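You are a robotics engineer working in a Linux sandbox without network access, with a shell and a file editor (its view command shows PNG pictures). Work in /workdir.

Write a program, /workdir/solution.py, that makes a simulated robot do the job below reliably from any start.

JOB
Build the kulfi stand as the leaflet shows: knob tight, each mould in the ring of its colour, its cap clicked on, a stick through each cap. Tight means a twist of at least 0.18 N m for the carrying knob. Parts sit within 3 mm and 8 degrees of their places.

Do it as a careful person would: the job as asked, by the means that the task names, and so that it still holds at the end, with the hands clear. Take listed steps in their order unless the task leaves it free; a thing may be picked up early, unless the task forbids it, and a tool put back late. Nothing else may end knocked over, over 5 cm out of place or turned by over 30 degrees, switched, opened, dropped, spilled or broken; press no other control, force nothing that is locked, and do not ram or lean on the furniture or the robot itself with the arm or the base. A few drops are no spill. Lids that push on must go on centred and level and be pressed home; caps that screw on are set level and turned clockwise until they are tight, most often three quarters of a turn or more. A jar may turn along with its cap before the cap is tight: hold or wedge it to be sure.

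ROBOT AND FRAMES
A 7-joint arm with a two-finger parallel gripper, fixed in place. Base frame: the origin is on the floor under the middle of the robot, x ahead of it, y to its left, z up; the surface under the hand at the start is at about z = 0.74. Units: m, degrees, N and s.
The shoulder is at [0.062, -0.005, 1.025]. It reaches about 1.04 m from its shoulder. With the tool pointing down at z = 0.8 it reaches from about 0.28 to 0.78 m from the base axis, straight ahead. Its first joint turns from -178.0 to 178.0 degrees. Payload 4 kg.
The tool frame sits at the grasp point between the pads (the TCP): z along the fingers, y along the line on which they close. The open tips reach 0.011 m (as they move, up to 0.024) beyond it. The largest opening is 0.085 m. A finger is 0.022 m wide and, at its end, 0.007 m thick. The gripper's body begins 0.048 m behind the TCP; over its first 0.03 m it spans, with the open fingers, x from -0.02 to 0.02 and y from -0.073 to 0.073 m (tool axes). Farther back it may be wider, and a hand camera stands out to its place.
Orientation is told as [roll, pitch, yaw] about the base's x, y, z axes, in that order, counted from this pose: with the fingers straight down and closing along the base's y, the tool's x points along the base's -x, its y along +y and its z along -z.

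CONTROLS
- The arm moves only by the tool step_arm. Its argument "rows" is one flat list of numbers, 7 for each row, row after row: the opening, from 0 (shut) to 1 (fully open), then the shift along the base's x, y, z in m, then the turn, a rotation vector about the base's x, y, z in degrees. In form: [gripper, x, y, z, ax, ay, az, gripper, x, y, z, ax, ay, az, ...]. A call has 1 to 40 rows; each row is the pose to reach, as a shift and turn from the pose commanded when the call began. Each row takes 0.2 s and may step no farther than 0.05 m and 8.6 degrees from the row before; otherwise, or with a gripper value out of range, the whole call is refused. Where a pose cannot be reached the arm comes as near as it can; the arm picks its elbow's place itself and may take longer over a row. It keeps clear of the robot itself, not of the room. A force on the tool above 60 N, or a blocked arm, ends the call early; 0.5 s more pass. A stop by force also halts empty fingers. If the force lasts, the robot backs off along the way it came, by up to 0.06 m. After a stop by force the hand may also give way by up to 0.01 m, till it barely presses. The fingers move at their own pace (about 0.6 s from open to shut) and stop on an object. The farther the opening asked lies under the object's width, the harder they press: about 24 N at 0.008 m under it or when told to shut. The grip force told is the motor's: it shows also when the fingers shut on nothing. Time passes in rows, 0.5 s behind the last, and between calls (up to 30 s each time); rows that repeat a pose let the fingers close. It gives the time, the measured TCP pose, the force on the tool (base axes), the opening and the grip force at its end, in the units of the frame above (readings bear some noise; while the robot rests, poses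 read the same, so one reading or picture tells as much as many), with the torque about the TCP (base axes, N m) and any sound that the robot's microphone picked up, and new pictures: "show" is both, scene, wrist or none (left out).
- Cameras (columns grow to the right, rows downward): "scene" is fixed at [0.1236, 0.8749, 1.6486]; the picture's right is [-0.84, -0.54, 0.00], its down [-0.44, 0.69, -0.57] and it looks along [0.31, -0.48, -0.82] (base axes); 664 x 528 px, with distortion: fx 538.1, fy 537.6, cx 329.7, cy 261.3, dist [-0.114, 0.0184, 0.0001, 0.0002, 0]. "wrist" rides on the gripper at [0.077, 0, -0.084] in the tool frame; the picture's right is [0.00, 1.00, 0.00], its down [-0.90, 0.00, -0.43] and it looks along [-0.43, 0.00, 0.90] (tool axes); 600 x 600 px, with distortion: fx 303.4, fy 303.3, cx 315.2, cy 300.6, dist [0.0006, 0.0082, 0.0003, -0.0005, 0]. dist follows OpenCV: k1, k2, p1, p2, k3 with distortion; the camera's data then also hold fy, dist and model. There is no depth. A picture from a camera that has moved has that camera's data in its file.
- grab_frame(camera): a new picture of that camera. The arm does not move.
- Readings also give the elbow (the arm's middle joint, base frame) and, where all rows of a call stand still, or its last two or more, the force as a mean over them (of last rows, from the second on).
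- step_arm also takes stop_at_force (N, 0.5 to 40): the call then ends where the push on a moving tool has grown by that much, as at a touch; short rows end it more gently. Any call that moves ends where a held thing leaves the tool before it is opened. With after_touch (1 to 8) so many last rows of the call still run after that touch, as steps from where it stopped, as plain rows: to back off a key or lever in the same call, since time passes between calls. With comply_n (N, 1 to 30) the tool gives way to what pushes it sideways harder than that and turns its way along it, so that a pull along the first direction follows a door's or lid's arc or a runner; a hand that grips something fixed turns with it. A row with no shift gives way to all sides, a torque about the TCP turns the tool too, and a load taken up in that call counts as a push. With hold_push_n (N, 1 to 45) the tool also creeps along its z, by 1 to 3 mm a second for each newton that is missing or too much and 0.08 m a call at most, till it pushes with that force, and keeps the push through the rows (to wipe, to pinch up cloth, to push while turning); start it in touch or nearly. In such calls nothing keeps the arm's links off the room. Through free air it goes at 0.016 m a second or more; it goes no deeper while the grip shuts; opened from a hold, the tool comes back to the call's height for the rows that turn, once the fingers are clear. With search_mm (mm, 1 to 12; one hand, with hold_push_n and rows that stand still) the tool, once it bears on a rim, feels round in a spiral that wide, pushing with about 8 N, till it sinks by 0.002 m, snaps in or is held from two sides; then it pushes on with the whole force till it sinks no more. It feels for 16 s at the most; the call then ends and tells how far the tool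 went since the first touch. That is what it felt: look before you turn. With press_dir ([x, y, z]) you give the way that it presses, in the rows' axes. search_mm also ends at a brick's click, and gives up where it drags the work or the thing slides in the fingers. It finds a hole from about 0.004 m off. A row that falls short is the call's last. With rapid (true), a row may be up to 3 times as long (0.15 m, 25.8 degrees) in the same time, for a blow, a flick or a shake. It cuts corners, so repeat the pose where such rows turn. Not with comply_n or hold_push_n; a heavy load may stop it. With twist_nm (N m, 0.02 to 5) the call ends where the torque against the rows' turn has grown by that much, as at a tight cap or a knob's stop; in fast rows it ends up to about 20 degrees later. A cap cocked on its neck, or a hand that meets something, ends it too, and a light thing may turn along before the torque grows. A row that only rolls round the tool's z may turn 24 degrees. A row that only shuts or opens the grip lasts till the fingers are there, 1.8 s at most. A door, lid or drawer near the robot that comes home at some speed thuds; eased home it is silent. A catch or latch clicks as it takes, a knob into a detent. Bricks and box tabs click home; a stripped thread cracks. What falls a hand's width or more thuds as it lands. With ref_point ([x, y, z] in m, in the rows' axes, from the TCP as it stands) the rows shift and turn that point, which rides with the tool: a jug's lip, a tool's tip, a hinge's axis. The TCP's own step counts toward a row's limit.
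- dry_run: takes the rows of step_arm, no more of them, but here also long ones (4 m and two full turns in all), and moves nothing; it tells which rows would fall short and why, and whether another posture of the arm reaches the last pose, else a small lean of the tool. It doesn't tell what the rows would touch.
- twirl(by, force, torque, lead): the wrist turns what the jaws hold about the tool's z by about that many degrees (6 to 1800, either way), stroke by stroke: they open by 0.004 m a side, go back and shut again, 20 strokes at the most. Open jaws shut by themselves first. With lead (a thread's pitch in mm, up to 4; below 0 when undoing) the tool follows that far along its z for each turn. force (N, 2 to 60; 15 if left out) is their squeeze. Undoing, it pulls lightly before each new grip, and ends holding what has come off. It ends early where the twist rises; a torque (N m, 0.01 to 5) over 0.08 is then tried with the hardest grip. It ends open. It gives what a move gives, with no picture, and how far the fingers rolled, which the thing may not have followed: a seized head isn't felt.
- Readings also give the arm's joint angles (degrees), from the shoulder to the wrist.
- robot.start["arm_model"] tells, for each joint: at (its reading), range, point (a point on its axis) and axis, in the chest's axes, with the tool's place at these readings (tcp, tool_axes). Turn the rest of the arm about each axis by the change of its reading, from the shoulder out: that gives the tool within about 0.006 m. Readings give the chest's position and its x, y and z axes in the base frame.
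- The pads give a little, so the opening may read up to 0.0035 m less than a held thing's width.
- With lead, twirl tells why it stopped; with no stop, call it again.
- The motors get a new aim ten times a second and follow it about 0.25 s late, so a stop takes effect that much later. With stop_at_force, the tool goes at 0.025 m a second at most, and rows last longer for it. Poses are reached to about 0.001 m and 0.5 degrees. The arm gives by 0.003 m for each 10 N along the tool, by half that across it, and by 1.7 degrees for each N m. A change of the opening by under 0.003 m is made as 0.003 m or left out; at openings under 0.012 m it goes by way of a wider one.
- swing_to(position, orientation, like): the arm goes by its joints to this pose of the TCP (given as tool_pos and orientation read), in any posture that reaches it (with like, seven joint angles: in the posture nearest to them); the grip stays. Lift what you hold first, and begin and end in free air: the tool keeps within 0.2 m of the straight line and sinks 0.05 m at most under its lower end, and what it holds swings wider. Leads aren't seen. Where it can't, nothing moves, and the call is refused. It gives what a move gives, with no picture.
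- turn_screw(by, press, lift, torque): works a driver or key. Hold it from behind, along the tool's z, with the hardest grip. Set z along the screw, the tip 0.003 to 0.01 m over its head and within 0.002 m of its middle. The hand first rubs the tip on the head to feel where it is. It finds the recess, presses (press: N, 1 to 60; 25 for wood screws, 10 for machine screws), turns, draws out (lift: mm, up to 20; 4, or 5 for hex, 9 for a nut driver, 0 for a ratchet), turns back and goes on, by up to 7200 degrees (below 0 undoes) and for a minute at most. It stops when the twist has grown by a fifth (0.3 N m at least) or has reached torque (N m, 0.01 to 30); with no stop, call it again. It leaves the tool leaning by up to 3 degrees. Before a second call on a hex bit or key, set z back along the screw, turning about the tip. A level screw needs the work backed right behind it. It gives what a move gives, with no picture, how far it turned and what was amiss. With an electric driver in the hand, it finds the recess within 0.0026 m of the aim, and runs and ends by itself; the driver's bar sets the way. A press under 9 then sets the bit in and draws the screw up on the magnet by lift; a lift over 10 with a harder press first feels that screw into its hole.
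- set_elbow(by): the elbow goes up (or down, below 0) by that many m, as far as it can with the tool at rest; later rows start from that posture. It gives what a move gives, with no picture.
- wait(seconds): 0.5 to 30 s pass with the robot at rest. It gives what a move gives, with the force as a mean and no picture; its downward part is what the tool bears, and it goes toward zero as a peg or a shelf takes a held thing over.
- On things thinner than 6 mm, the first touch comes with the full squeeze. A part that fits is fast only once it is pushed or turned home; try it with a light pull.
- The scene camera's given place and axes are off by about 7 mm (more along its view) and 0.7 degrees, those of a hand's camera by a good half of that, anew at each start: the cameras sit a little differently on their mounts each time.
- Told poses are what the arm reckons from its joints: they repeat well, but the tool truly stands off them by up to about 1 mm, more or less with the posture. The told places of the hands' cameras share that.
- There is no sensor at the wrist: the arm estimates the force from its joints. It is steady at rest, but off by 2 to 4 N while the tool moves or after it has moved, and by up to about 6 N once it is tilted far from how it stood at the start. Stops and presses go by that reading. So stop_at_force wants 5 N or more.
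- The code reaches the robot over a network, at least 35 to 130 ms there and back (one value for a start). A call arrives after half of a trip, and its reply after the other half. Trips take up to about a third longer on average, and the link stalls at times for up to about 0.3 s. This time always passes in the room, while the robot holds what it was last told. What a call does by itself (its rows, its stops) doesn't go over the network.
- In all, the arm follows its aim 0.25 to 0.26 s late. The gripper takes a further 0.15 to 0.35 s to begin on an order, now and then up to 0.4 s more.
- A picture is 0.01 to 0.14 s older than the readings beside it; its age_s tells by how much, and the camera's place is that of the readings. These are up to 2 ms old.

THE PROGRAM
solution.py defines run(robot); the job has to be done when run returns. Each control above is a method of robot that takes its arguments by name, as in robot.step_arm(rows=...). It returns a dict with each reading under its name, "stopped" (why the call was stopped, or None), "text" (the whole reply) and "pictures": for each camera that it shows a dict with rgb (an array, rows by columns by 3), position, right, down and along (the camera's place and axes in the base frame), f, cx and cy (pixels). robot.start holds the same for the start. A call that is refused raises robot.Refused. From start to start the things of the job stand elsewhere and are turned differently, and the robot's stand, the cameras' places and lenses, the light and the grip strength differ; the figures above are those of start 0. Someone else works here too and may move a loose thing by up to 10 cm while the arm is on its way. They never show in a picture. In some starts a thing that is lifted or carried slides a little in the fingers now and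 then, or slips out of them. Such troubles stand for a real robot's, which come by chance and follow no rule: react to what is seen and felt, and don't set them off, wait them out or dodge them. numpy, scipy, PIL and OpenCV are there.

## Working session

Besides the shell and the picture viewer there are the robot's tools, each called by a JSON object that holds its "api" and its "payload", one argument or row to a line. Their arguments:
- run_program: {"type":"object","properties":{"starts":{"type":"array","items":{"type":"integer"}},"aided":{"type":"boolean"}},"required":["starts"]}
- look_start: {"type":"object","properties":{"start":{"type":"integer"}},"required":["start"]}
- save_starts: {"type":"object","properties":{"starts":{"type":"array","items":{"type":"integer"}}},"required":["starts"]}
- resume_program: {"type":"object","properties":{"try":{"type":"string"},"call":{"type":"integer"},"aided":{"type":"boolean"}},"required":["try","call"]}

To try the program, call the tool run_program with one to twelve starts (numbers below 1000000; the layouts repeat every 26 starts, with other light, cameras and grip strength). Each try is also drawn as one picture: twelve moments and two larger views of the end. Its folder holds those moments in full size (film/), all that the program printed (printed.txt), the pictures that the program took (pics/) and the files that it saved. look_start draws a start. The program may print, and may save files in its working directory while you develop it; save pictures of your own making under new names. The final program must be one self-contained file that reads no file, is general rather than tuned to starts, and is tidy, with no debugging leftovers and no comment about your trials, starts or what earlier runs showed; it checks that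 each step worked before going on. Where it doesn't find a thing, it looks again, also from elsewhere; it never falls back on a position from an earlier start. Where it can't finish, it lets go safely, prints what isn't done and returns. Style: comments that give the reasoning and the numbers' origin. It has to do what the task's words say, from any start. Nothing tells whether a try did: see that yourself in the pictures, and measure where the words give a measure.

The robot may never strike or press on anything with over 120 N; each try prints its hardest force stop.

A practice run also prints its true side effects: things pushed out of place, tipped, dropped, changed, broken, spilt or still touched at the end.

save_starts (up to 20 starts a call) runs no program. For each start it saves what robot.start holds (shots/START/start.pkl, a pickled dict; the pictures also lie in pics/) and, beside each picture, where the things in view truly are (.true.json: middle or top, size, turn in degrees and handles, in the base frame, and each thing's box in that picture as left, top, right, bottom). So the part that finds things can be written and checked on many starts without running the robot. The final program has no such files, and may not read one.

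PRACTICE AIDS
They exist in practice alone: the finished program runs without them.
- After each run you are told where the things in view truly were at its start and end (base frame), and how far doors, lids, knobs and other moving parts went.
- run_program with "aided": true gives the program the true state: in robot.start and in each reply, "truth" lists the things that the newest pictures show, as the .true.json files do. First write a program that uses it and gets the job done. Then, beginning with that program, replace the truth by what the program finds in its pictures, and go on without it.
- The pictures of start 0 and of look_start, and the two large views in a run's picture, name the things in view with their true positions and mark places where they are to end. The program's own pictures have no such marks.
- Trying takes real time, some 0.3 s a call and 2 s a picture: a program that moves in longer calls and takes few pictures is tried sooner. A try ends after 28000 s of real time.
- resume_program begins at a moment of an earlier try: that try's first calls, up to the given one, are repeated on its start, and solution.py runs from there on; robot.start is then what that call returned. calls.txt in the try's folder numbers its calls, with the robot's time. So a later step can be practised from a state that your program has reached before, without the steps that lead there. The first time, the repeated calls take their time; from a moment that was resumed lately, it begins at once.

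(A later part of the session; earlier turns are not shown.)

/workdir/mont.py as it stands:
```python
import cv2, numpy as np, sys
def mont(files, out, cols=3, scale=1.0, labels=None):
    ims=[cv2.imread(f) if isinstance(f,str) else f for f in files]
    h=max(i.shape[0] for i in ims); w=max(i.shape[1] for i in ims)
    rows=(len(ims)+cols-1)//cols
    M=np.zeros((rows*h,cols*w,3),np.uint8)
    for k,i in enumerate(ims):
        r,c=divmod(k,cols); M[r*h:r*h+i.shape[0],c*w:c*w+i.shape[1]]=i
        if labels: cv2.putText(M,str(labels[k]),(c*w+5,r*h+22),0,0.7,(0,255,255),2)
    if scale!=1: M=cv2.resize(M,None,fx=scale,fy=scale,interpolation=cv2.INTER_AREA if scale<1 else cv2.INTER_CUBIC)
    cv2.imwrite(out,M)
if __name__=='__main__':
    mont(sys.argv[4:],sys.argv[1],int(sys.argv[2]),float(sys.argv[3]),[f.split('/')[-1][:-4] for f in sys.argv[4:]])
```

{"api": "run_program", "payload": {
  "starts": [174,175,176,177,178,179,180,181,182,183,184,185]
}}

```text
start 174: the program ran to its end; ended at 1075 s after 458 calls; force stops 0; side effects: none; picture: runs/056_start174/film.png
truly, at the start (base frame, m): kulfi stand middle [0.565, 0.268, 0.806], turned 176.0 degrees; drip dish middle [0.705, 0.463, 0.759], turned -90.0 degrees; holder plate middle [0.501, 0.568, 0.767], turned -86.0 degrees; spacer tube middle [0.498, 0.084, 0.771], turned 150.0 degrees; red mould middle [0.715, -0.033, 0.786], turned -90.0 degrees; bamboo stick middle [0.53, 0.107, 0.812], turned -90.0 degrees; yellow mould middle [0.715, 0.107, 0.786], turned -90.0 degrees; bamboo stick middle [0.53, 0.072, 0.812], turned -90.0 degrees; green mould middle [0.807, -0.098, 0.758], turned 93.0 degrees; bamboo stick middle [0.53, 0.037, 0.812], turned -90.0 degrees; blue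 mould middle [0.715, 0.037, 0.786], turned -90.0 degrees; bamboo stick middle [0.53, 0.002, 0.812], turned -90.0 degrees; carrying knob middle [0.487, -0.021, 0.766], turned 20.0 degrees; red mould cap middle [0.63, 0.107, 0.76], turned -90.0 degrees; yellow mould cap middle [0.784, -0.017, 0.75], turned 95.0 degrees; green mould cap middle [0.593, -0.003, 0.76], turned 68.0 degrees
truly, at the end (base frame, m): kulfi stand middle [0.565, 0.268, 0.806], turned 176.0 degrees; drip dish middle [0.565, 0.268, 0.759], turned 176.0 degrees; holder plate middle [0.565, 0.267, 0.807], turned -94.0 degrees; spacer tube middle [0.564, 0.268, 0.838], turned 173.0 degrees; red mould middle [0.532, 0.305, 0.79], turned -125.0 degrees; bamboo stick middle [0.526, 0.234, 0.821], turned -84.0 degrees; yellow mould middle [0.526, 0.234, 0.79], turned -59.0 degrees; bamboo stick middle [0.531, 0.305, 0.82], turned 151.0 degrees; green mould middle [0.599, 0.229, 0.79], turned -179.0 degrees; bamboo stick middle [0.598, 0.229, 0.82], turned 151.0 degrees; blue mould middle [0.603, 0.3, 0.79], turned -115.0 degrees; bamboo stick middle [0.602, 0.3, 0.821], turned 26.0 degrees; carrying knob middle [0.565, 0.268, 0.876], turned 4.0 degrees; red mould cap middle [0.532, 0.305, 0.827], turned -125.0 degrees; yellow mould cap middle [0.526, 0.234, 0.827], turned 121.0 degrees; green mould cap middle [0.599, 0.229, 0.827], turned 42.0 degrees
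Setback with the drip dish: the drip dish is not in the fingers.
Setback with the spacer tube: the spacer tube has slid in the fingers.
Setback with the spacer tube: the spacer tube has slid in the fingers.
The knob is tightened to 0.25 N m.
The kulfi stand is built.

start 175: the program ran to its end; ended at 1119 s after 478 calls; force stops 0; side effects: none; picture: runs/056_start175/film.png
truly, at the start (base frame, m): kulfi stand middle [0.583, 0.304, 0.806], turned -96.0 degrees; drip dish middle [0.707, 0.515, 0.759], turned -91.0 degrees; holder plate middle [0.509, 0.614, 0.767], turned -24.0 degrees; spacer tube middle [0.498, 0.063, 0.771], turned 49.0 degrees; red mould middle [0.715, 0.017, 0.786], turned -90.0 degrees; bamboo stick middle [0.53, 0.157, 0.812], turned -90.0 degrees; yellow mould middle [0.715, 0.157, 0.786], turned -90.0 degrees; bamboo stick middle [0.53, 0.122, 0.812], turned -90.0 degrees; green mould middle [0.802, -0.022, 0.776], turned 112.0 degrees; bamboo stick middle [0.53, 0.087, 0.812], turned -90.0 degrees; blue mould middle [0.715, 0.087, 0.786], turned -90.0 degrees; bamboo stick middle [0.53, 0.052, 0.812], turned -90.0 degrees; carrying knob middle [0.548, -0.171, 0.756], turned 151.0 degrees; red mould cap middle [0.579, 0.161, 0.76], turned 42.0 degrees; yellow mould cap middle [0.671, -0.085, 0.76], turned -5.0 degrees; green mould cap middle [0.63, 0.087, 0.76], turned -90.0 degrees
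truly, at the end (base frame, m): kulfi stand middle [0.582, 0.304, 0.806], turned -96.0 degrees; drip dish middle [0.582, 0.305, 0.759], turned -6.0 degrees; holder plate middle [0.582, 0.305, 0.807], turned -96.0 degrees; spacer tube middle [0.583, 0.304, 0.838], turned 118.0 degrees; red mould middle [0.551, 0.344, 0.79], turned -127.0 degrees; bamboo stick middle [0.622, 0.336, 0.821], turned -136.0 degrees; yellow mould middle [0.543, 0.273, 0.79], turned -70.0 degrees; bamboo stick middle [0.543, 0.273, 0.82], turned -101.0 degrees; green mould middle [0.613, 0.265, 0.79], turned -146.0 degrees; bamboo stick middle [0.613, 0.264, 0.821], turned 134.0 degrees; blue mould middle [0.622, 0.337, 0.79], turned -101.0 degrees; bamboo stick middle [0.55, 0.345, 0.821], turned -112.0 degrees; carrying knob middle [0.582, 0.304, 0.876], turned -3.0 degrees; red mould cap middle [0.551, 0.344, 0.827], turned 145.0 degrees; yellow mould cap middle [0.543, 0.273, 0.827], turned 57.0 degrees; green mould cap middle [0.613, 0.265, 0.827], turned -139.0 degrees
The knob is tightened to 0.30 N m.
The kulfi stand is built.

start 176: the program ran to its end; ended at 1093 s after 482 calls; force stops 0; side effects: none; picture: runs/056_start176/film.png
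truly, at the start (base frame, m): kulfi stand middle [0.362, -0.567, 0.806], turned -175.0 degrees; drip dish middle [0.556, -0.651, 0.759], turned 179.0 degrees; holder plate middle [0.568, -0.466, 0.767], turned -11.0 degrees; spacer tube middle [0.057, -0.48, 0.771], turned -180.0 degrees; red mould middle [0.01, -0.627, 0.786], turned 54.0 degrees; bamboo stick middle [0.207, -0.48, 0.812], turned 180.0 degrees; yellow mould middle [0.207, -0.665, 0.786], turned -180.0 degrees; bamboo stick middle [0.172, -0.48, 0.812], turned -180.0 degrees; green mould middle [-0.024, -0.748, 0.776], turned 92.0 degrees; bamboo stick middle [0.137, -0.48, 0.812], turned 180.0 degrees; blue mould middle [0.137, -0.665, 0.786], turned -180.0 degrees; bamboo stick middle [0.102, -0.48, 0.812], turned -180.0 degrees; carrying knob middle [0.199, -0.435, 0.766], turned 56.0 degrees; red mould cap middle [0.227, -0.599, 0.76], turned 107.0 degrees; yellow mould cap middle [0.07, -0.725, 0.755], turned -84.0 degrees; green mould cap middle [0.137, -0.58, 0.76], turned 180.0 degrees
truly, at the end (base frame, m): kulfi stand middle [0.362, -0.567, 0.806], turned -175.0 degrees; drip dish middle [0.362, -0.567, 0.759], turned -85.0 degrees; holder plate middle [0.362, -0.566, 0.807], turned -175.0 degrees; spacer tube middle [0.362, -0.566, 0.838], turned -130.0 degrees; red mould middle [0.396, -0.527, 0.79], turned 28.0 degrees; yellow mould middle [0.324, -0.533, 0.79], turned -150.0 degrees; bamboo stick middle [0.324, -0.533, 0.82], turned -165.0 degrees; green mould middle [0.33, -0.604, 0.79], turned -139.0 degrees; bamboo stick middle [0.396, -0.527, 0.82], turned 55.0 degrees; blue mould middle [0.401, -0.599, 0.79], turned 172.0 degrees; bamboo stick middle [0.329, -0.604,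 0.82], turned 69.0 degrees; carrying knob middle [0.362, -0.567, 0.876], turned 72.0 degrees; red mould cap middle [0.396, -0.527, 0.827], turned 42.0 degrees; yellow mould cap middle [0.324, -0.533, 0.827], turned -40.0 degrees; green mould cap middle [0.33, -0.604, 0.827], turned 152.0 degrees; blue mould cap middle [0.401, -0.599, 0.827], turned 101.0 degrees
The knob is tightened to 0.40 N m.
The kulfi stand is built.

start 177: the program ran to its end; ended at 1105 s after 452 calls; force stops 0; side effects: none; picture: runs/056_start177/film.png
truly, at the start (base frame, m): kulfi stand middle [0.354, -0.565, 0.806], turned 174.0 degrees; drip dish middle [0.556, -0.649, 0.759], turned -179.0 degrees; holder plate middle [0.66, -0.447, 0.766], turned 108.0 degrees; spacer tube middle [0.191, -0.53, 0.771], turned -44.0 degrees; red mould middle [0.067, -0.665, 0.786], turned 180.0 degrees; bamboo stick middle [0.207, -0.48, 0.812], turned 180.0 degrees; yellow mould middle [0.059, -0.503, 0.786], turned -20.0 degrees; bamboo stick middle [0.172, -0.48, 0.812], turned -180.0 degrees; green mould middle [0.043, -0.732, 0.776], turned -90.0 degrees; bamboo stick middle [0.137, -0.48, 0.812], turned 180.0 degrees; blue mould middle [0.137, -0.665, 0.786], turned 180.0 degrees; bamboo stick middle [0.102, -0.48, 0.812], turned -180.0 degrees; carrying knob middle [0.166, -0.338, 0.756], turned 27.0 degrees; red mould cap middle [0.207, -0.58, 0.76], turned 180.0 degrees; yellow mould cap middle [-0.018, -0.591, 0.76], turned 102.0 degrees; green mould cap middle [0.137, -0.58, 0.76], turned 180.0 degrees
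truly, at the end (base frame, m): kulfi stand middle [0.355, -0.565, 0.806], turned 174.0 degrees; drip dish middle [0.355, -0.565, 0.759], turned -96.0 degrees; holder plate middle [0.355, -0.565, 0.807], turned 174.0 degrees; spacer tube middle [0.354, -0.566, 0.838], turned 20.0 degrees; red mould middle [0.394, -0.533, 0.79], turned 144.0 degrees; bamboo stick middle [0.394, -0.533, 0.82], turned 44.0 degrees; yellow mould middle [0.323, -0.526, 0.79], turned 53.0 degrees; bamboo stick middle [0.322, -0.525, 0.82], turned -122.0 degrees; green mould middle [0.315, -0.596, 0.79], turned 129.0 degrees; bamboo stick middle [0.316, -0.596, 0.821], turned 43.0 degrees; blue mould middle [0.387, -0.604, 0.79], turned 167.0 degrees; bamboo stick middle [0.388, -0.604, 0.821], turned 147.0 degrees; carrying knob middle [0.355, -0.565, 0.876], turned -167.0 degrees; red mould cap middle [0.394, -0.533, 0.827], turned 166.0 degrees; yellow mould cap middle [0.323, -0.526, 0.827], turned 129.0 degrees; green mould cap middle [0.315, -0.596, 0.827], turned 134.0 degrees
The knob is tightened to 0.34 N m.
Setback with the green mould: something has been moved.
The kulfi stand is built.

start 178: the program ran to its end; ended at 1002 s after 430 calls; force stops 0; side effects: none; picture: runs/056_start178/film.png
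truly, at the start (base frame, m): kulfi stand middle [0.73, 0.157, 0.806], turned -88.0 degrees; drip dish middle [0.755, 0.355, 0.759], turned -90.0 degrees; holder plate middle [0.545, 0.418, 0.767], turned 119.0 degrees; spacer tube middle [0.63, -0.155, 0.771], turned -58.0 degrees; red mould middle [0.737, -0.144, 0.786], turned 89.0 degrees; bamboo stick middle [0.58, 0.007, 0.812], turned -90.0 degrees; yellow mould middle [0.765, 0.007, 0.786], turned -90.0 degrees; bamboo stick middle [0.58, -0.028, 0.812], turned -90.0 degrees; green mould middle [0.819, -0.211, 0.776], turned -97.0 degrees; bamboo stick middle [0.58, -0.063, 0.812], turned -90.0 degrees; blue mould middle [0.765, -0.063, 0.786], turned -90.0 degrees; bamboo stick middle [0.58, -0.098, 0.812], turned -90.0 degrees; carrying knob middle [0.528, -0.219, 0.766], turned -164.0 degrees; red mould cap middle [0.68, 0.007, 0.76], turned -90.0 degrees; yellow mould cap middle [0.713, -0.248, 0.759], turned 179.0 degrees; green mould cap middle [0.68, -0.063, 0.76], turned -90.0 degrees
truly, at the end (base frame, m): kulfi stand middle [0.73, 0.157, 0.806], turned -88.0 degrees; drip dish middle [0.731, 0.157, 0.759], turned 2.0 degrees; holder plate middle [0.731, 0.157, 0.807], turned -89.0 degrees; spacer tube middle [0.731, 0.157, 0.838], turned -60.0 degrees; red mould middle [0.693, 0.192, 0.79], turned 76.0 degrees; bamboo stick middle [0.693, 0.192, 0.82], turned 156.0 degrees; yellow mould middle [0.696, 0.12, 0.79], turned -59.0 degrees; bamboo stick middle [0.695, 0.121, 0.82], turned -18.0 degrees; green mould middle [0.767, 0.122, 0.79], turned 0.0 degrees; blue mould middle [0.766, 0.194, 0.79], turned -3.0 degrees; bamboo stick middle [0.766, 0.194, 0.821], turned 7.0 degrees; carrying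 knob middle [0.73, 0.157, 0.876], turned -125.0 degrees; red mould cap middle [0.693, 0.192, 0.827], turned -99.0 degrees; yellow mould cap middle [0.696, 0.12, 0.827], turned -100.0 degrees; green mould cap middle [0.767, 0.122, 0.827], turned -108.0 degrees; blue mould cap middle [0.766, 0.194, 0.827], turned 143.0 degrees
Setback with the drip dish: the drip dish has slid in the fingers.
The knob is tightened to 0.24 N m.
The kulfi stand is built.

start 179: the program ran to its end; ended at 1323 s after 639 calls; force stops 0; side effects: none; picture: runs/056_start179/film.png
truly, at the start (base frame, m): kulfi stand middle [0.667, 0.211, 0.806], turned -91.0 degrees; drip dish middle [0.705, 0.405, 0.759], turned -90.0 degrees; holder plate middle [0.491, 0.455, 0.767], turned -50.0 degrees; spacer tube middle [0.504, -0.051, 0.771], turned 84.0 degrees; red mould middle [0.677, -0.123, 0.786], turned 132.0 degrees; bamboo stick middle [0.53, 0.057, 0.812], turned -90.0 degrees; yellow mould middle [0.741, 0.089, 0.786], turned -169.0 degrees; bamboo stick middle [0.53, 0.022, 0.812], turned -90.0 degrees; green mould middle [0.792, -0.181, 0.758], turned 123.0 degrees; bamboo stick middle [0.53, -0.013, 0.812], turned -90.0 degrees; blue mould middle [0.715, -0.013, 0.786], turned -90.0 degrees; bamboo stick middle [0.53, -0.048, 0.812], turned -90.0 degrees; carrying knob middle [0.412, -0.002, 0.756], turned -83.0 degrees; red mould cap middle [0.604, 0.062, 0.76], turned 107.0 degrees; yellow mould cap middle [0.782, -0.056, 0.75], turned 125.0 degrees; green mould cap middle [0.63, -0.013, 0.76], turned -90.0 degrees
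truly, at the end (base frame, m): kulfi stand middle [0.667, 0.211, 0.806], turned -91.0 degrees; drip dish middle [0.668, 0.21, 0.759], turned -91.0 degrees; holder plate middle [0.667, 0.211, 0.807], turned -91.0 degrees; spacer tube middle [0.667, 0.21, 0.838], turned 87.0 degrees; red mould middle [0.633, 0.248, 0.79], turned 73.0 degrees; bamboo stick middle [0.703, 0.246, 0.821], turned 24.0 degrees; yellow mould middle [0.631, 0.177, 0.79], turned -159.0 degrees; bamboo stick middle [0.633, 0.248, 0.821], turned -161.0 degrees; green mould middle [0.703, 0.174, 0.79], turned -86.0 degrees; bamboo stick middle [0.702, 0.175, 0.82], turned -56.0 degrees; blue mould middle [0.704, 0.246, 0.79], turned -61.0 degrees; bamboo stick middle [0.631, 0.176, 0.821], turned -65.0 degrees; carrying knob middle [0.667, 0.211, 0.876], turned 109.0 degrees; red mould cap middle [0.633, 0.248, 0.827], turned 100.0 degrees; yellow mould cap middle [0.631, 0.177, 0.827], turned 156.0 degrees; green mould cap middle [0.703, 0.174, 0.827], turned -101.0 degrees
The knob is tightened to 0.28 N m.
The kulfi stand is built.

start 180: the program ran to its end; ended at 1088 s after 525 calls; force stops 0; side effects: none; picture: runs/056_start180/film.png
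truly, at the start (base frame, m): kulfi stand middle [0.36, -0.635, 0.806], turned 180.0 degrees; drip dish middle [0.554, -0.694, 0.759], turned -178.0 degrees; holder plate middle [0.623, -0.503, 0.767], turned -161.0 degrees; spacer tube middle [0.09, -0.578, 0.771], turned -143.0 degrees; red mould middle [0.067, -0.715, 0.786], turned -180.0 degrees; bamboo stick middle [0.207, -0.53, 0.812], turned 180.0 degrees; yellow mould middle [0.207, -0.715, 0.786], turned -180.0 degrees; bamboo stick middle [0.172, -0.53, 0.812], turned -180.0 degrees; green mould middle [-0.02, -0.635, 0.786], turned -131.0 degrees; bamboo stick middle [0.137, -0.53, 0.812], turned 180.0 degrees; blue mould middle [0.137, -0.715, 0.786], turned -180.0 degrees; bamboo stick middle [0.102, -0.53, 0.812], turned -180.0 degrees; carrying knob middle [-0.013, -0.496, 0.766], turned -175.0 degrees; red mould cap middle [0.231, -0.613, 0.76], turned -120.0 degrees; yellow mould cap middle [-0.022, -0.79, 0.75], turned 44.0 degrees; green mould cap middle [0.149, -0.642, 0.76], turned -121.0 degrees
truly, at the end (base frame, m): kulfi stand middle [0.36, -0.635, 0.806], turned 179.0 degrees; drip dish middle [0.36, -0.635, 0.759], turned -90.0 degrees; holder plate middle [0.36, -0.634, 0.807], turned 179.0 degrees; spacer tube middle [0.36, -0.635, 0.838], turned 12.0 degrees; red mould middle [0.397, -0.599, 0.79], turned 159.0 degrees; bamboo stick middle [0.396, -0.671, 0.821], turned 142.0 degrees; yellow mould middle [0.326, -0.598, 0.79], turned -166.0 degrees; bamboo stick middle [0.398, -0.599, 0.82], turned 159.0 degrees; bamboo stick middle [0.323, -0.669, 0.821], turned 154.0 degrees; blue mould middle [0.395, -0.671, 0.79], turned 175.0 degrees; bamboo stick middle [0.325, -0.598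, 0.82], turned -155.0 degrees; carrying knob middle [0.36, -0.635, 0.876], turned -155.0 degrees; red mould cap middle [0.397, -0.599, 0.827], turned -175.0 degrees; yellow mould cap middle [0.326, -0.598, 0.827], turned 73.0 degrees; green mould cap middle [0.323, -0.67, 0.827], turned -157.0 degrees; blue mould cap middle [0.395, -0.671, 0.827], turned -131.0 degrees
The knob is tightened to 0.47 N m.
Setback with the yellow cap: the yellow cap has slid in the fingers.
The kulfi stand is built.

start 181: the program ran to its end; ended at 1147 s after 491 calls; force stops 0; side effects: none; picture: runs/056_start181/film.png
truly, at the start (base frame, m): kulfi stand middle [0.694, 0.113, 0.806], turned -87.0 degrees; drip dish middle [0.743, 0.306, 0.759], turned -90.0 degrees; holder plate middle [0.529, 0.455, 0.765], turned -153.0 degrees; spacer tube middle [0.613, -0.166, 0.771], turned -102.0 degrees; red mould middle [0.765, -0.183, 0.786], turned -90.0 degrees; bamboo stick middle [0.58, -0.043, 0.812], turned -90.0 degrees; yellow mould middle [0.678, -0.225, 0.786], turned -157.0 degrees; bamboo stick middle [0.58, -0.078, 0.812], turned -90.0 degrees; green mould middle [0.69, -0.329, 0.758], turned 177.0 degrees; bamboo stick middle [0.58, -0.113, 0.812], turned -90.0 degrees; blue mould middle [0.765, -0.113, 0.786], turned -90.0 degrees; bamboo stick middle [0.58, -0.148, 0.812], turned -90.0 degrees; carrying knob middle [0.453, -0.043, 0.756], turned 146.0 degrees; red mould cap middle [0.68, -0.043, 0.76], turned -90.0 degrees; yellow mould cap middle [0.829, -0.248, 0.755], turned -85.0 degrees; green mould cap middle [0.68, -0.113, 0.76], turned -90.0 degrees
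truly, at the end (base frame, m): kulfi stand middle [0.694, 0.113, 0.806], turned -87.0 degrees; drip dish middle [0.695, 0.114, 0.759], turned 93.0 degrees; holder plate middle [0.695, 0.113, 0.807], turned -86.0 degrees; spacer tube middle [0.695, 0.114, 0.838], turned 5.0 degrees; red mould middle [0.657, 0.147, 0.79], turned -92.0 degrees; bamboo stick middle [0.657, 0.146, 0.82], turned -141.0 degrees; yellow mould middle [0.662, 0.075, 0.79], turned -106.0 degrees; bamboo stick middle [0.734, 0.079, 0.82], turned 158.0 degrees; green mould middle [0.733, 0.08, 0.79], turned -5.0 degrees; bamboo stick middle [0.728, 0.152, 0.82], turned 44.0 degrees; blue mould middle [0.729, 0.152, 0.79], turned -1.0 degrees; bamboo stick middle [0.662, 0.075, 0.82], turned -46.0 degrees; carrying knob middle [0.694, 0.113, 0.876], turned -104.0 degrees; red mould cap middle [0.657, 0.147, 0.827], turned -106.0 degrees; yellow mould cap middle [0.662, 0.075, 0.827], turned 0.0 degrees; green mould cap middle [0.733, 0.08, 0.827], turned -85.0 degrees
The knob is tightened to 0.33 N m.
The kulfi stand is built.

start 182: the program ran to its end; ended at 1037 s after 447 calls; force stops 0; side effects: none; picture: runs/056_start182/film.png
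truly, at the start (base frame, m): kulfi stand middle [0.628, 0.313, 0.806], turned -90.0 degrees; drip dish middle [0.705, 0.505, 0.759], turned -90.0 degrees; holder plate middle [0.493, 0.656, 0.765], turned -154.0 degrees; spacer tube middle [0.57, 0.181, 0.771], turned -17.0 degrees; red mould middle [0.715, 0.017, 0.786], turned -90.0 degrees; bamboo stick middle [0.53, 0.157, 0.812], turned -90.0 degrees; yellow mould middle [0.501, 0.008, 0.786], turned -6.0 degrees; bamboo stick middle [0.53, 0.122, 0.812], turned -90.0 degrees; green mould middle [0.814, 0.052, 0.776], turned -56.0 degrees; bamboo stick middle [0.53, 0.087, 0.812], turned -90.0 degrees; blue mould middle [0.715, 0.087, 0.786], turned -90.0 degrees; bamboo stick middle [0.53, 0.052, 0.812], turned -90.0 degrees; carrying knob middle [0.483, 0.138, 0.766], turned -63.0 degrees; red mould cap middle [0.641, 0.161, 0.76], turned -94.0 degrees; yellow mould cap middle [0.802, -0.099, 0.75], turned -114.0 degrees; green mould cap middle [0.63, 0.087, 0.76], turned -90.0 degrees
truly, at the end (base frame, m): kulfi stand middle [0.628, 0.313, 0.806], turned -90.0 degrees; drip dish middle [0.628, 0.314, 0.759], turned 0.0 degrees; holder plate middle [0.629, 0.314, 0.807], turned -90.0 degrees; spacer tube middle [0.628, 0.314, 0.838], turned -27.0 degrees; red mould middle [0.593, 0.349, 0.79], turned -119.0 degrees; bamboo stick middle [0.665, 0.35, 0.82], turned -140.0 degrees; yellow mould middle [0.593, 0.277, 0.79], turned 5.0 degrees; bamboo stick middle [0.592, 0.277, 0.821], turned -70.0 degrees; green mould middle [0.665, 0.278, 0.79], turned 55.0 degrees; bamboo stick middle [0.665, 0.277, 0.82], turned 141.0 degrees; blue mould middle [0.665, 0.35, 0.79], turned -94.0 degrees; bamboo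 stick middle [0.593, 0.35, 0.82], turned -160.0 degrees; carrying knob middle [0.628, 0.313, 0.876], turned -55.0 degrees; red mould cap middle [0.593, 0.349, 0.827], turned -121.0 degrees; yellow mould cap middle [0.593, 0.277, 0.827], turned -50.0 degrees; green mould cap middle [0.665, 0.278, 0.827], turned -129.0 degrees
The knob is tightened to 0.38 N m.
Setback with the yellow mould: the arm stopped short (stopped in row 10: the held thing left the tool; the commanded pose is now the measured one).
The kulfi stand is built.

start 183: the program ran to its end; ended at 1102 s after 490 calls; force stops 0; side effects: none; picture: runs/056_start183/film.png
truly, at the start (base frame, m): kulfi stand middle [0.646, 0.208, 0.806], turned -89.0 degrees; drip dish middle [0.703, 0.415, 0.759], turned -91.0 degrees; holder plate middle [0.518, 0.573, 0.764], turned 87.0 degrees; spacer tube middle [0.544, -0.104, 0.771], turned -9.0 degrees; red mould middle [0.715, -0.083, 0.786], turned -90.0 degrees; bamboo stick middle [0.53, 0.057, 0.812], turned -90.0 degrees; yellow mould middle [0.666, 0.053, 0.786], turned 119.0 degrees; bamboo stick middle [0.53, 0.022, 0.812], turned -90.0 degrees; green mould middle [0.666, -0.155, 0.786], turned -180.0 degrees; bamboo stick middle [0.53, -0.013, 0.812], turned -90.0 degrees; blue mould middle [0.715, -0.013, 0.786], turned -90.0 degrees; bamboo stick middle [0.53, -0.048, 0.812], turned -90.0 degrees; carrying knob middle [0.495, -0.165, 0.766], turned 64.0 degrees; red mould cap middle [0.598, 0.051, 0.76], turned -179.0 degrees; yellow mould cap middle [0.794, -0.114, 0.75], turned -10.0 degrees; green mould cap middle [0.63, -0.013, 0.76], turned -90.0 degrees
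truly, at the end (base frame, m): kulfi stand middle [0.646, 0.208, 0.806], turned -89.0 degrees; drip dish middle [0.647, 0.209, 0.759], turned 91.0 degrees; holder plate middle [0.646, 0.208, 0.807], turned -89.0 degrees; spacer tube middle [0.646, 0.209, 0.838], turned 73.0 degrees; red mould middle [0.61, 0.243, 0.79], turned -118.0 degrees; bamboo stick middle [0.61, 0.171, 0.821], turned -34.0 degrees; yellow mould middle [0.611, 0.171, 0.79], turned 161.0 degrees; bamboo stick middle [0.61, 0.242, 0.82], turned 156.0 degrees; green mould middle [0.683, 0.173, 0.79], turned 166.0 degrees; bamboo stick middle [0.681, 0.245, 0.82], turned 27.0 degrees; blue mould middle [0.682, 0.245, 0.79], turned -2.0 degrees; bamboo stick middle [0.682, 0.173, 0.82], turned -22.0 degrees; carrying knob middle [0.646, 0.208, 0.876], turned 93.0 degrees; red mould cap middle [0.61, 0.243, 0.827], turned 147.0 degrees; yellow mould cap middle [0.611, 0.171, 0.827], turned 152.0 degrees; green mould cap middle [0.683, 0.173, 0.827], turned -109.0 degrees
Setback with the holder plate: the arm stopped short (stopped in row 16: the held thing left the tool; the commanded pose is now the measured one).
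The knob is tightened to 0.26 N m.
Setback with the yellow cap: the arm stopped short (stopped in row 10: the held thing left the tool; the commanded pose is now the measured one).
Setback with the stick for the green cap: the stick for the green cap is not in the fingers.
The kulfi stand is built.

start 184: the program ran to its end; ended at 1097 s after 456 calls; force stops 0; side effects: none; picture: runs/056_start184/film.png
truly, at the start (base frame, m): kulfi stand middle [0.657, 0.247, 0.806], turned -87.0 degrees; drip dish middle [0.702, 0.465, 0.759], turned -89.0 degrees; holder plate middle [0.534, 0.533, 0.767], turned -89.0 degrees; spacer tube middle [0.495, -0.058, 0.771], turned -145.0 degrees; red mould middle [0.715, -0.033, 0.786], turned -90.0 degrees; bamboo stick middle [0.53, 0.107, 0.812], turned -90.0 degrees; yellow mould middle [0.715, 0.107, 0.786], turned -90.0 degrees; bamboo stick middle [0.53, 0.072, 0.812], turned -90.0 degrees; green mould middle [0.673, -0.115, 0.786], turned 40.0 degrees; bamboo stick middle [0.53, 0.037, 0.812], turned -90.0 degrees; blue mould middle [0.715, 0.037, 0.786], turned -90.0 degrees; bamboo stick middle [0.53, 0.002, 0.812], turned -90.0 degrees; carrying knob middle [0.485, 0.016, 0.766], turned -143.0 degrees; red mould cap middle [0.607, 0.103, 0.76], turned 172.0 degrees; yellow mould cap middle [0.805, -0.119, 0.75], turned -146.0 degrees; green mould cap middle [0.63, 0.037, 0.76], turned -90.0 degrees
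truly, at the end (base frame, m): kulfi stand middle [0.657, 0.25, 0.806], turned -87.0 degrees; drip dish middle [0.657, 0.251, 0.759], turned 3.0 degrees; holder plate middle [0.657, 0.25, 0.807], turned -87.0 degrees; spacer tube middle [0.657, 0.25, 0.838], turned -134.0 degrees; red mould middle [0.619, 0.285, 0.79], turned -117.0 degrees; bamboo stick middle [0.623, 0.213, 0.82], turned -82.0 degrees; yellow mould middle [0.623, 0.213, 0.79], turned -72.0 degrees; bamboo stick middle [0.618, 0.284, 0.82], turned 143.0 degrees; green mould middle [0.695, 0.216, 0.79], turned 27.0 degrees; bamboo stick middle [0.695, 0.217, 0.82], turned 157.0 degrees; blue mould middle [0.691, 0.289, 0.79], turned -101.0 degrees; bamboo stick middle [0.691, 0.289, 0.821], turned -123.0 degrees; carrying knob middle [0.657, 0.25, 0.876], turned -126.0 degrees; red mould cap middle [0.619, 0.285, 0.827], turned 140.0 degrees; yellow mould cap middle [0.623, 0.213, 0.827], turned -97.0 degrees; green mould cap middle [0.695, 0.216, 0.827], turned -108.0 degrees
The knob is tightened to 0.28 N m.
The kulfi stand is built.

start 185: the program ran to its end; ended at 1183 s after 508 calls; force stops 0; side effects: none; picture: runs/056_start185/film.png
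truly, at the start (base frame, m): kulfi stand middle [0.306, -0.593, 0.806], turned -5.0 degrees; drip dish middle [0.505, -0.655, 0.759], turned -180.0 degrees; holder plate middle [0.639, -0.438, 0.766], turned -117.0 degrees; spacer tube middle [0.114, -0.518, 0.771], turned 37.0 degrees; red mould middle [0.017, -0.665, 0.786], turned -180.0 degrees; bamboo stick middle [0.157, -0.48, 0.812], turned 180.0 degrees; yellow mould middle [0.157, -0.665, 0.786], turned 180.0 degrees; bamboo stick middle [0.122, -0.48, 0.812], turned -180.0 degrees; green mould middle [-0.038, -0.737, 0.776], turned 159.0 degrees; bamboo stick middle [0.087, -0.48, 0.812], turned 180.0 degrees; blue mould middle [0.087, -0.696, 0.786], turned 9.0 degrees; bamboo stick middle [0.052, -0.48, 0.812], turned -180.0 degrees; carrying knob middle [0.064, -0.436, 0.766], turned 154.0 degrees; red mould cap middle [0.157, -0.58, 0.76], turned 180.0 degrees; yellow mould cap middle [-0.053, -0.58, 0.76], turned 180.0 degrees; green mould cap middle [0.087, -0.58, 0.76], turned 180.0 degrees
truly, at the end (base frame, m): kulfi stand middle [0.306, -0.593, 0.806], turned -5.0 degrees; drip dish middle [0.306, -0.593, 0.759], turned -95.0 degrees; holder plate middle [0.306, -0.593, 0.807], turned 175.0 degrees; spacer tube middle [0.306, -0.593, 0.838], turned 99.0 degrees; red mould middle [0.344, -0.56, 0.79], turned 154.0 degrees; bamboo stick middle [0.338, -0.632, 0.82], turned 125.0 degrees; yellow mould middle [0.273, -0.554, 0.79], turned -156.0 degrees; bamboo stick middle [0.344, -0.559, 0.82], turned 45.0 degrees; green mould middle [0.267, -0.626, 0.79], turned -82.0 degrees; bamboo stick middle [0.272, -0.554, 0.821], turned -165.0 degrees; blue mould middle [0.338, -0.632, 0.79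], turned 36.0 degrees; bamboo stick middle [0.267, -0.625, 0.82], turned -149.0 degrees; carrying knob middle [0.306, -0.593, 0.876], turned 160.0 degrees; red mould cap middle [0.344, -0.56, 0.827], turned 145.0 degrees; yellow mould cap middle [0.273, -0.554, 0.827], turned -112.0 degrees; green mould cap middle [0.267, -0.626, 0.827], turned 155.0 degrees
The knob is tightened to 0.38 N m.
The kulfi stand is built.
```

```bash
cd /workdir && cmp solution.py bak/final_056.py && echo same; sed -n 1,30p solution.py; grep -n -i -E "open\(|pickle|truth|trial|practice|start [0-9]|earlier run|debug|todo" solution.py; python - <<'E'
import glob
from mont import mont
fs=[];ls=[]
for n in range(174,186):
    p=sorted(glob.glob(f'runs/056_start{n}/pics/*_wrist.png'),key=lambda f:int(f.split('/')[-1].split('_')[0]))
    fs.append(p[-3]); ls.append(n)
import cv2
mont([cv2.imread(f)[20:400,130:510] for f in fs],'/tmp/ends.png',4,1.0,ls)
E
```

```text
same
"""Builds the kulfi stand in the leaflet's order: drip dish, holder plate, spacer, knob, moulds, caps, sticks.

The wrist camera surveys the table and is calibrated on the hand's own outline. Parts are found by fitting models of
their shapes to the edges in several pictures. Then each part is looked at from close by, gripped, measured in the
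fingers, lined up over its seat, lowered by feel, fastened and looked at again. A step that fails raises a Setback,
after which the part is searched for anew and its grip is planned afresh.
"""
import collections
import contextlib
import copy
import functools
import itertools
import re

import cv2
import numpy as np
from scipy import ndimage
from scipy.spatial import KDTree
from scipy.spatial.transform import Rotation

MM = 0.001
X, Y, Z = np.eye(3)
TABLE_Z = 0.74  # told with the job; the parts' true heights are measured
BOARD_Z = TABLE_Z + 10 * MM  # the wooden boards that the parts are laid out on


class Setback(Exception):
    """A step did not work; the caller looks again and makes a new plan."""
```

View /tmp/ends.png

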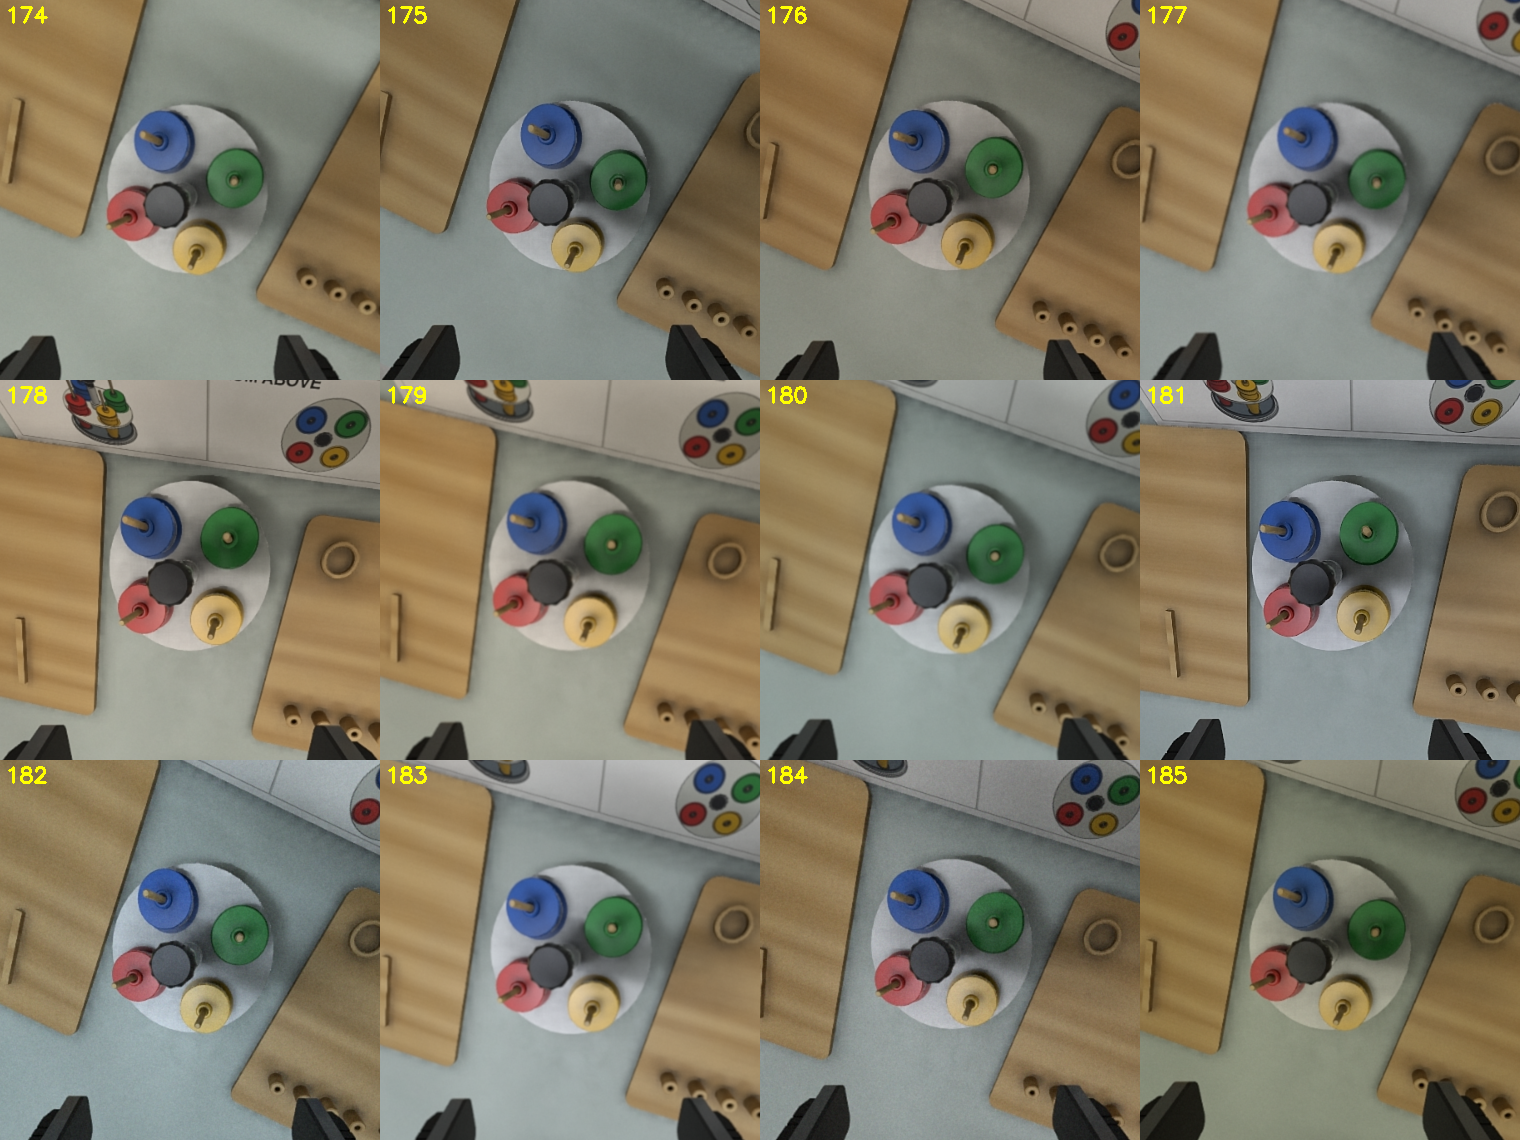

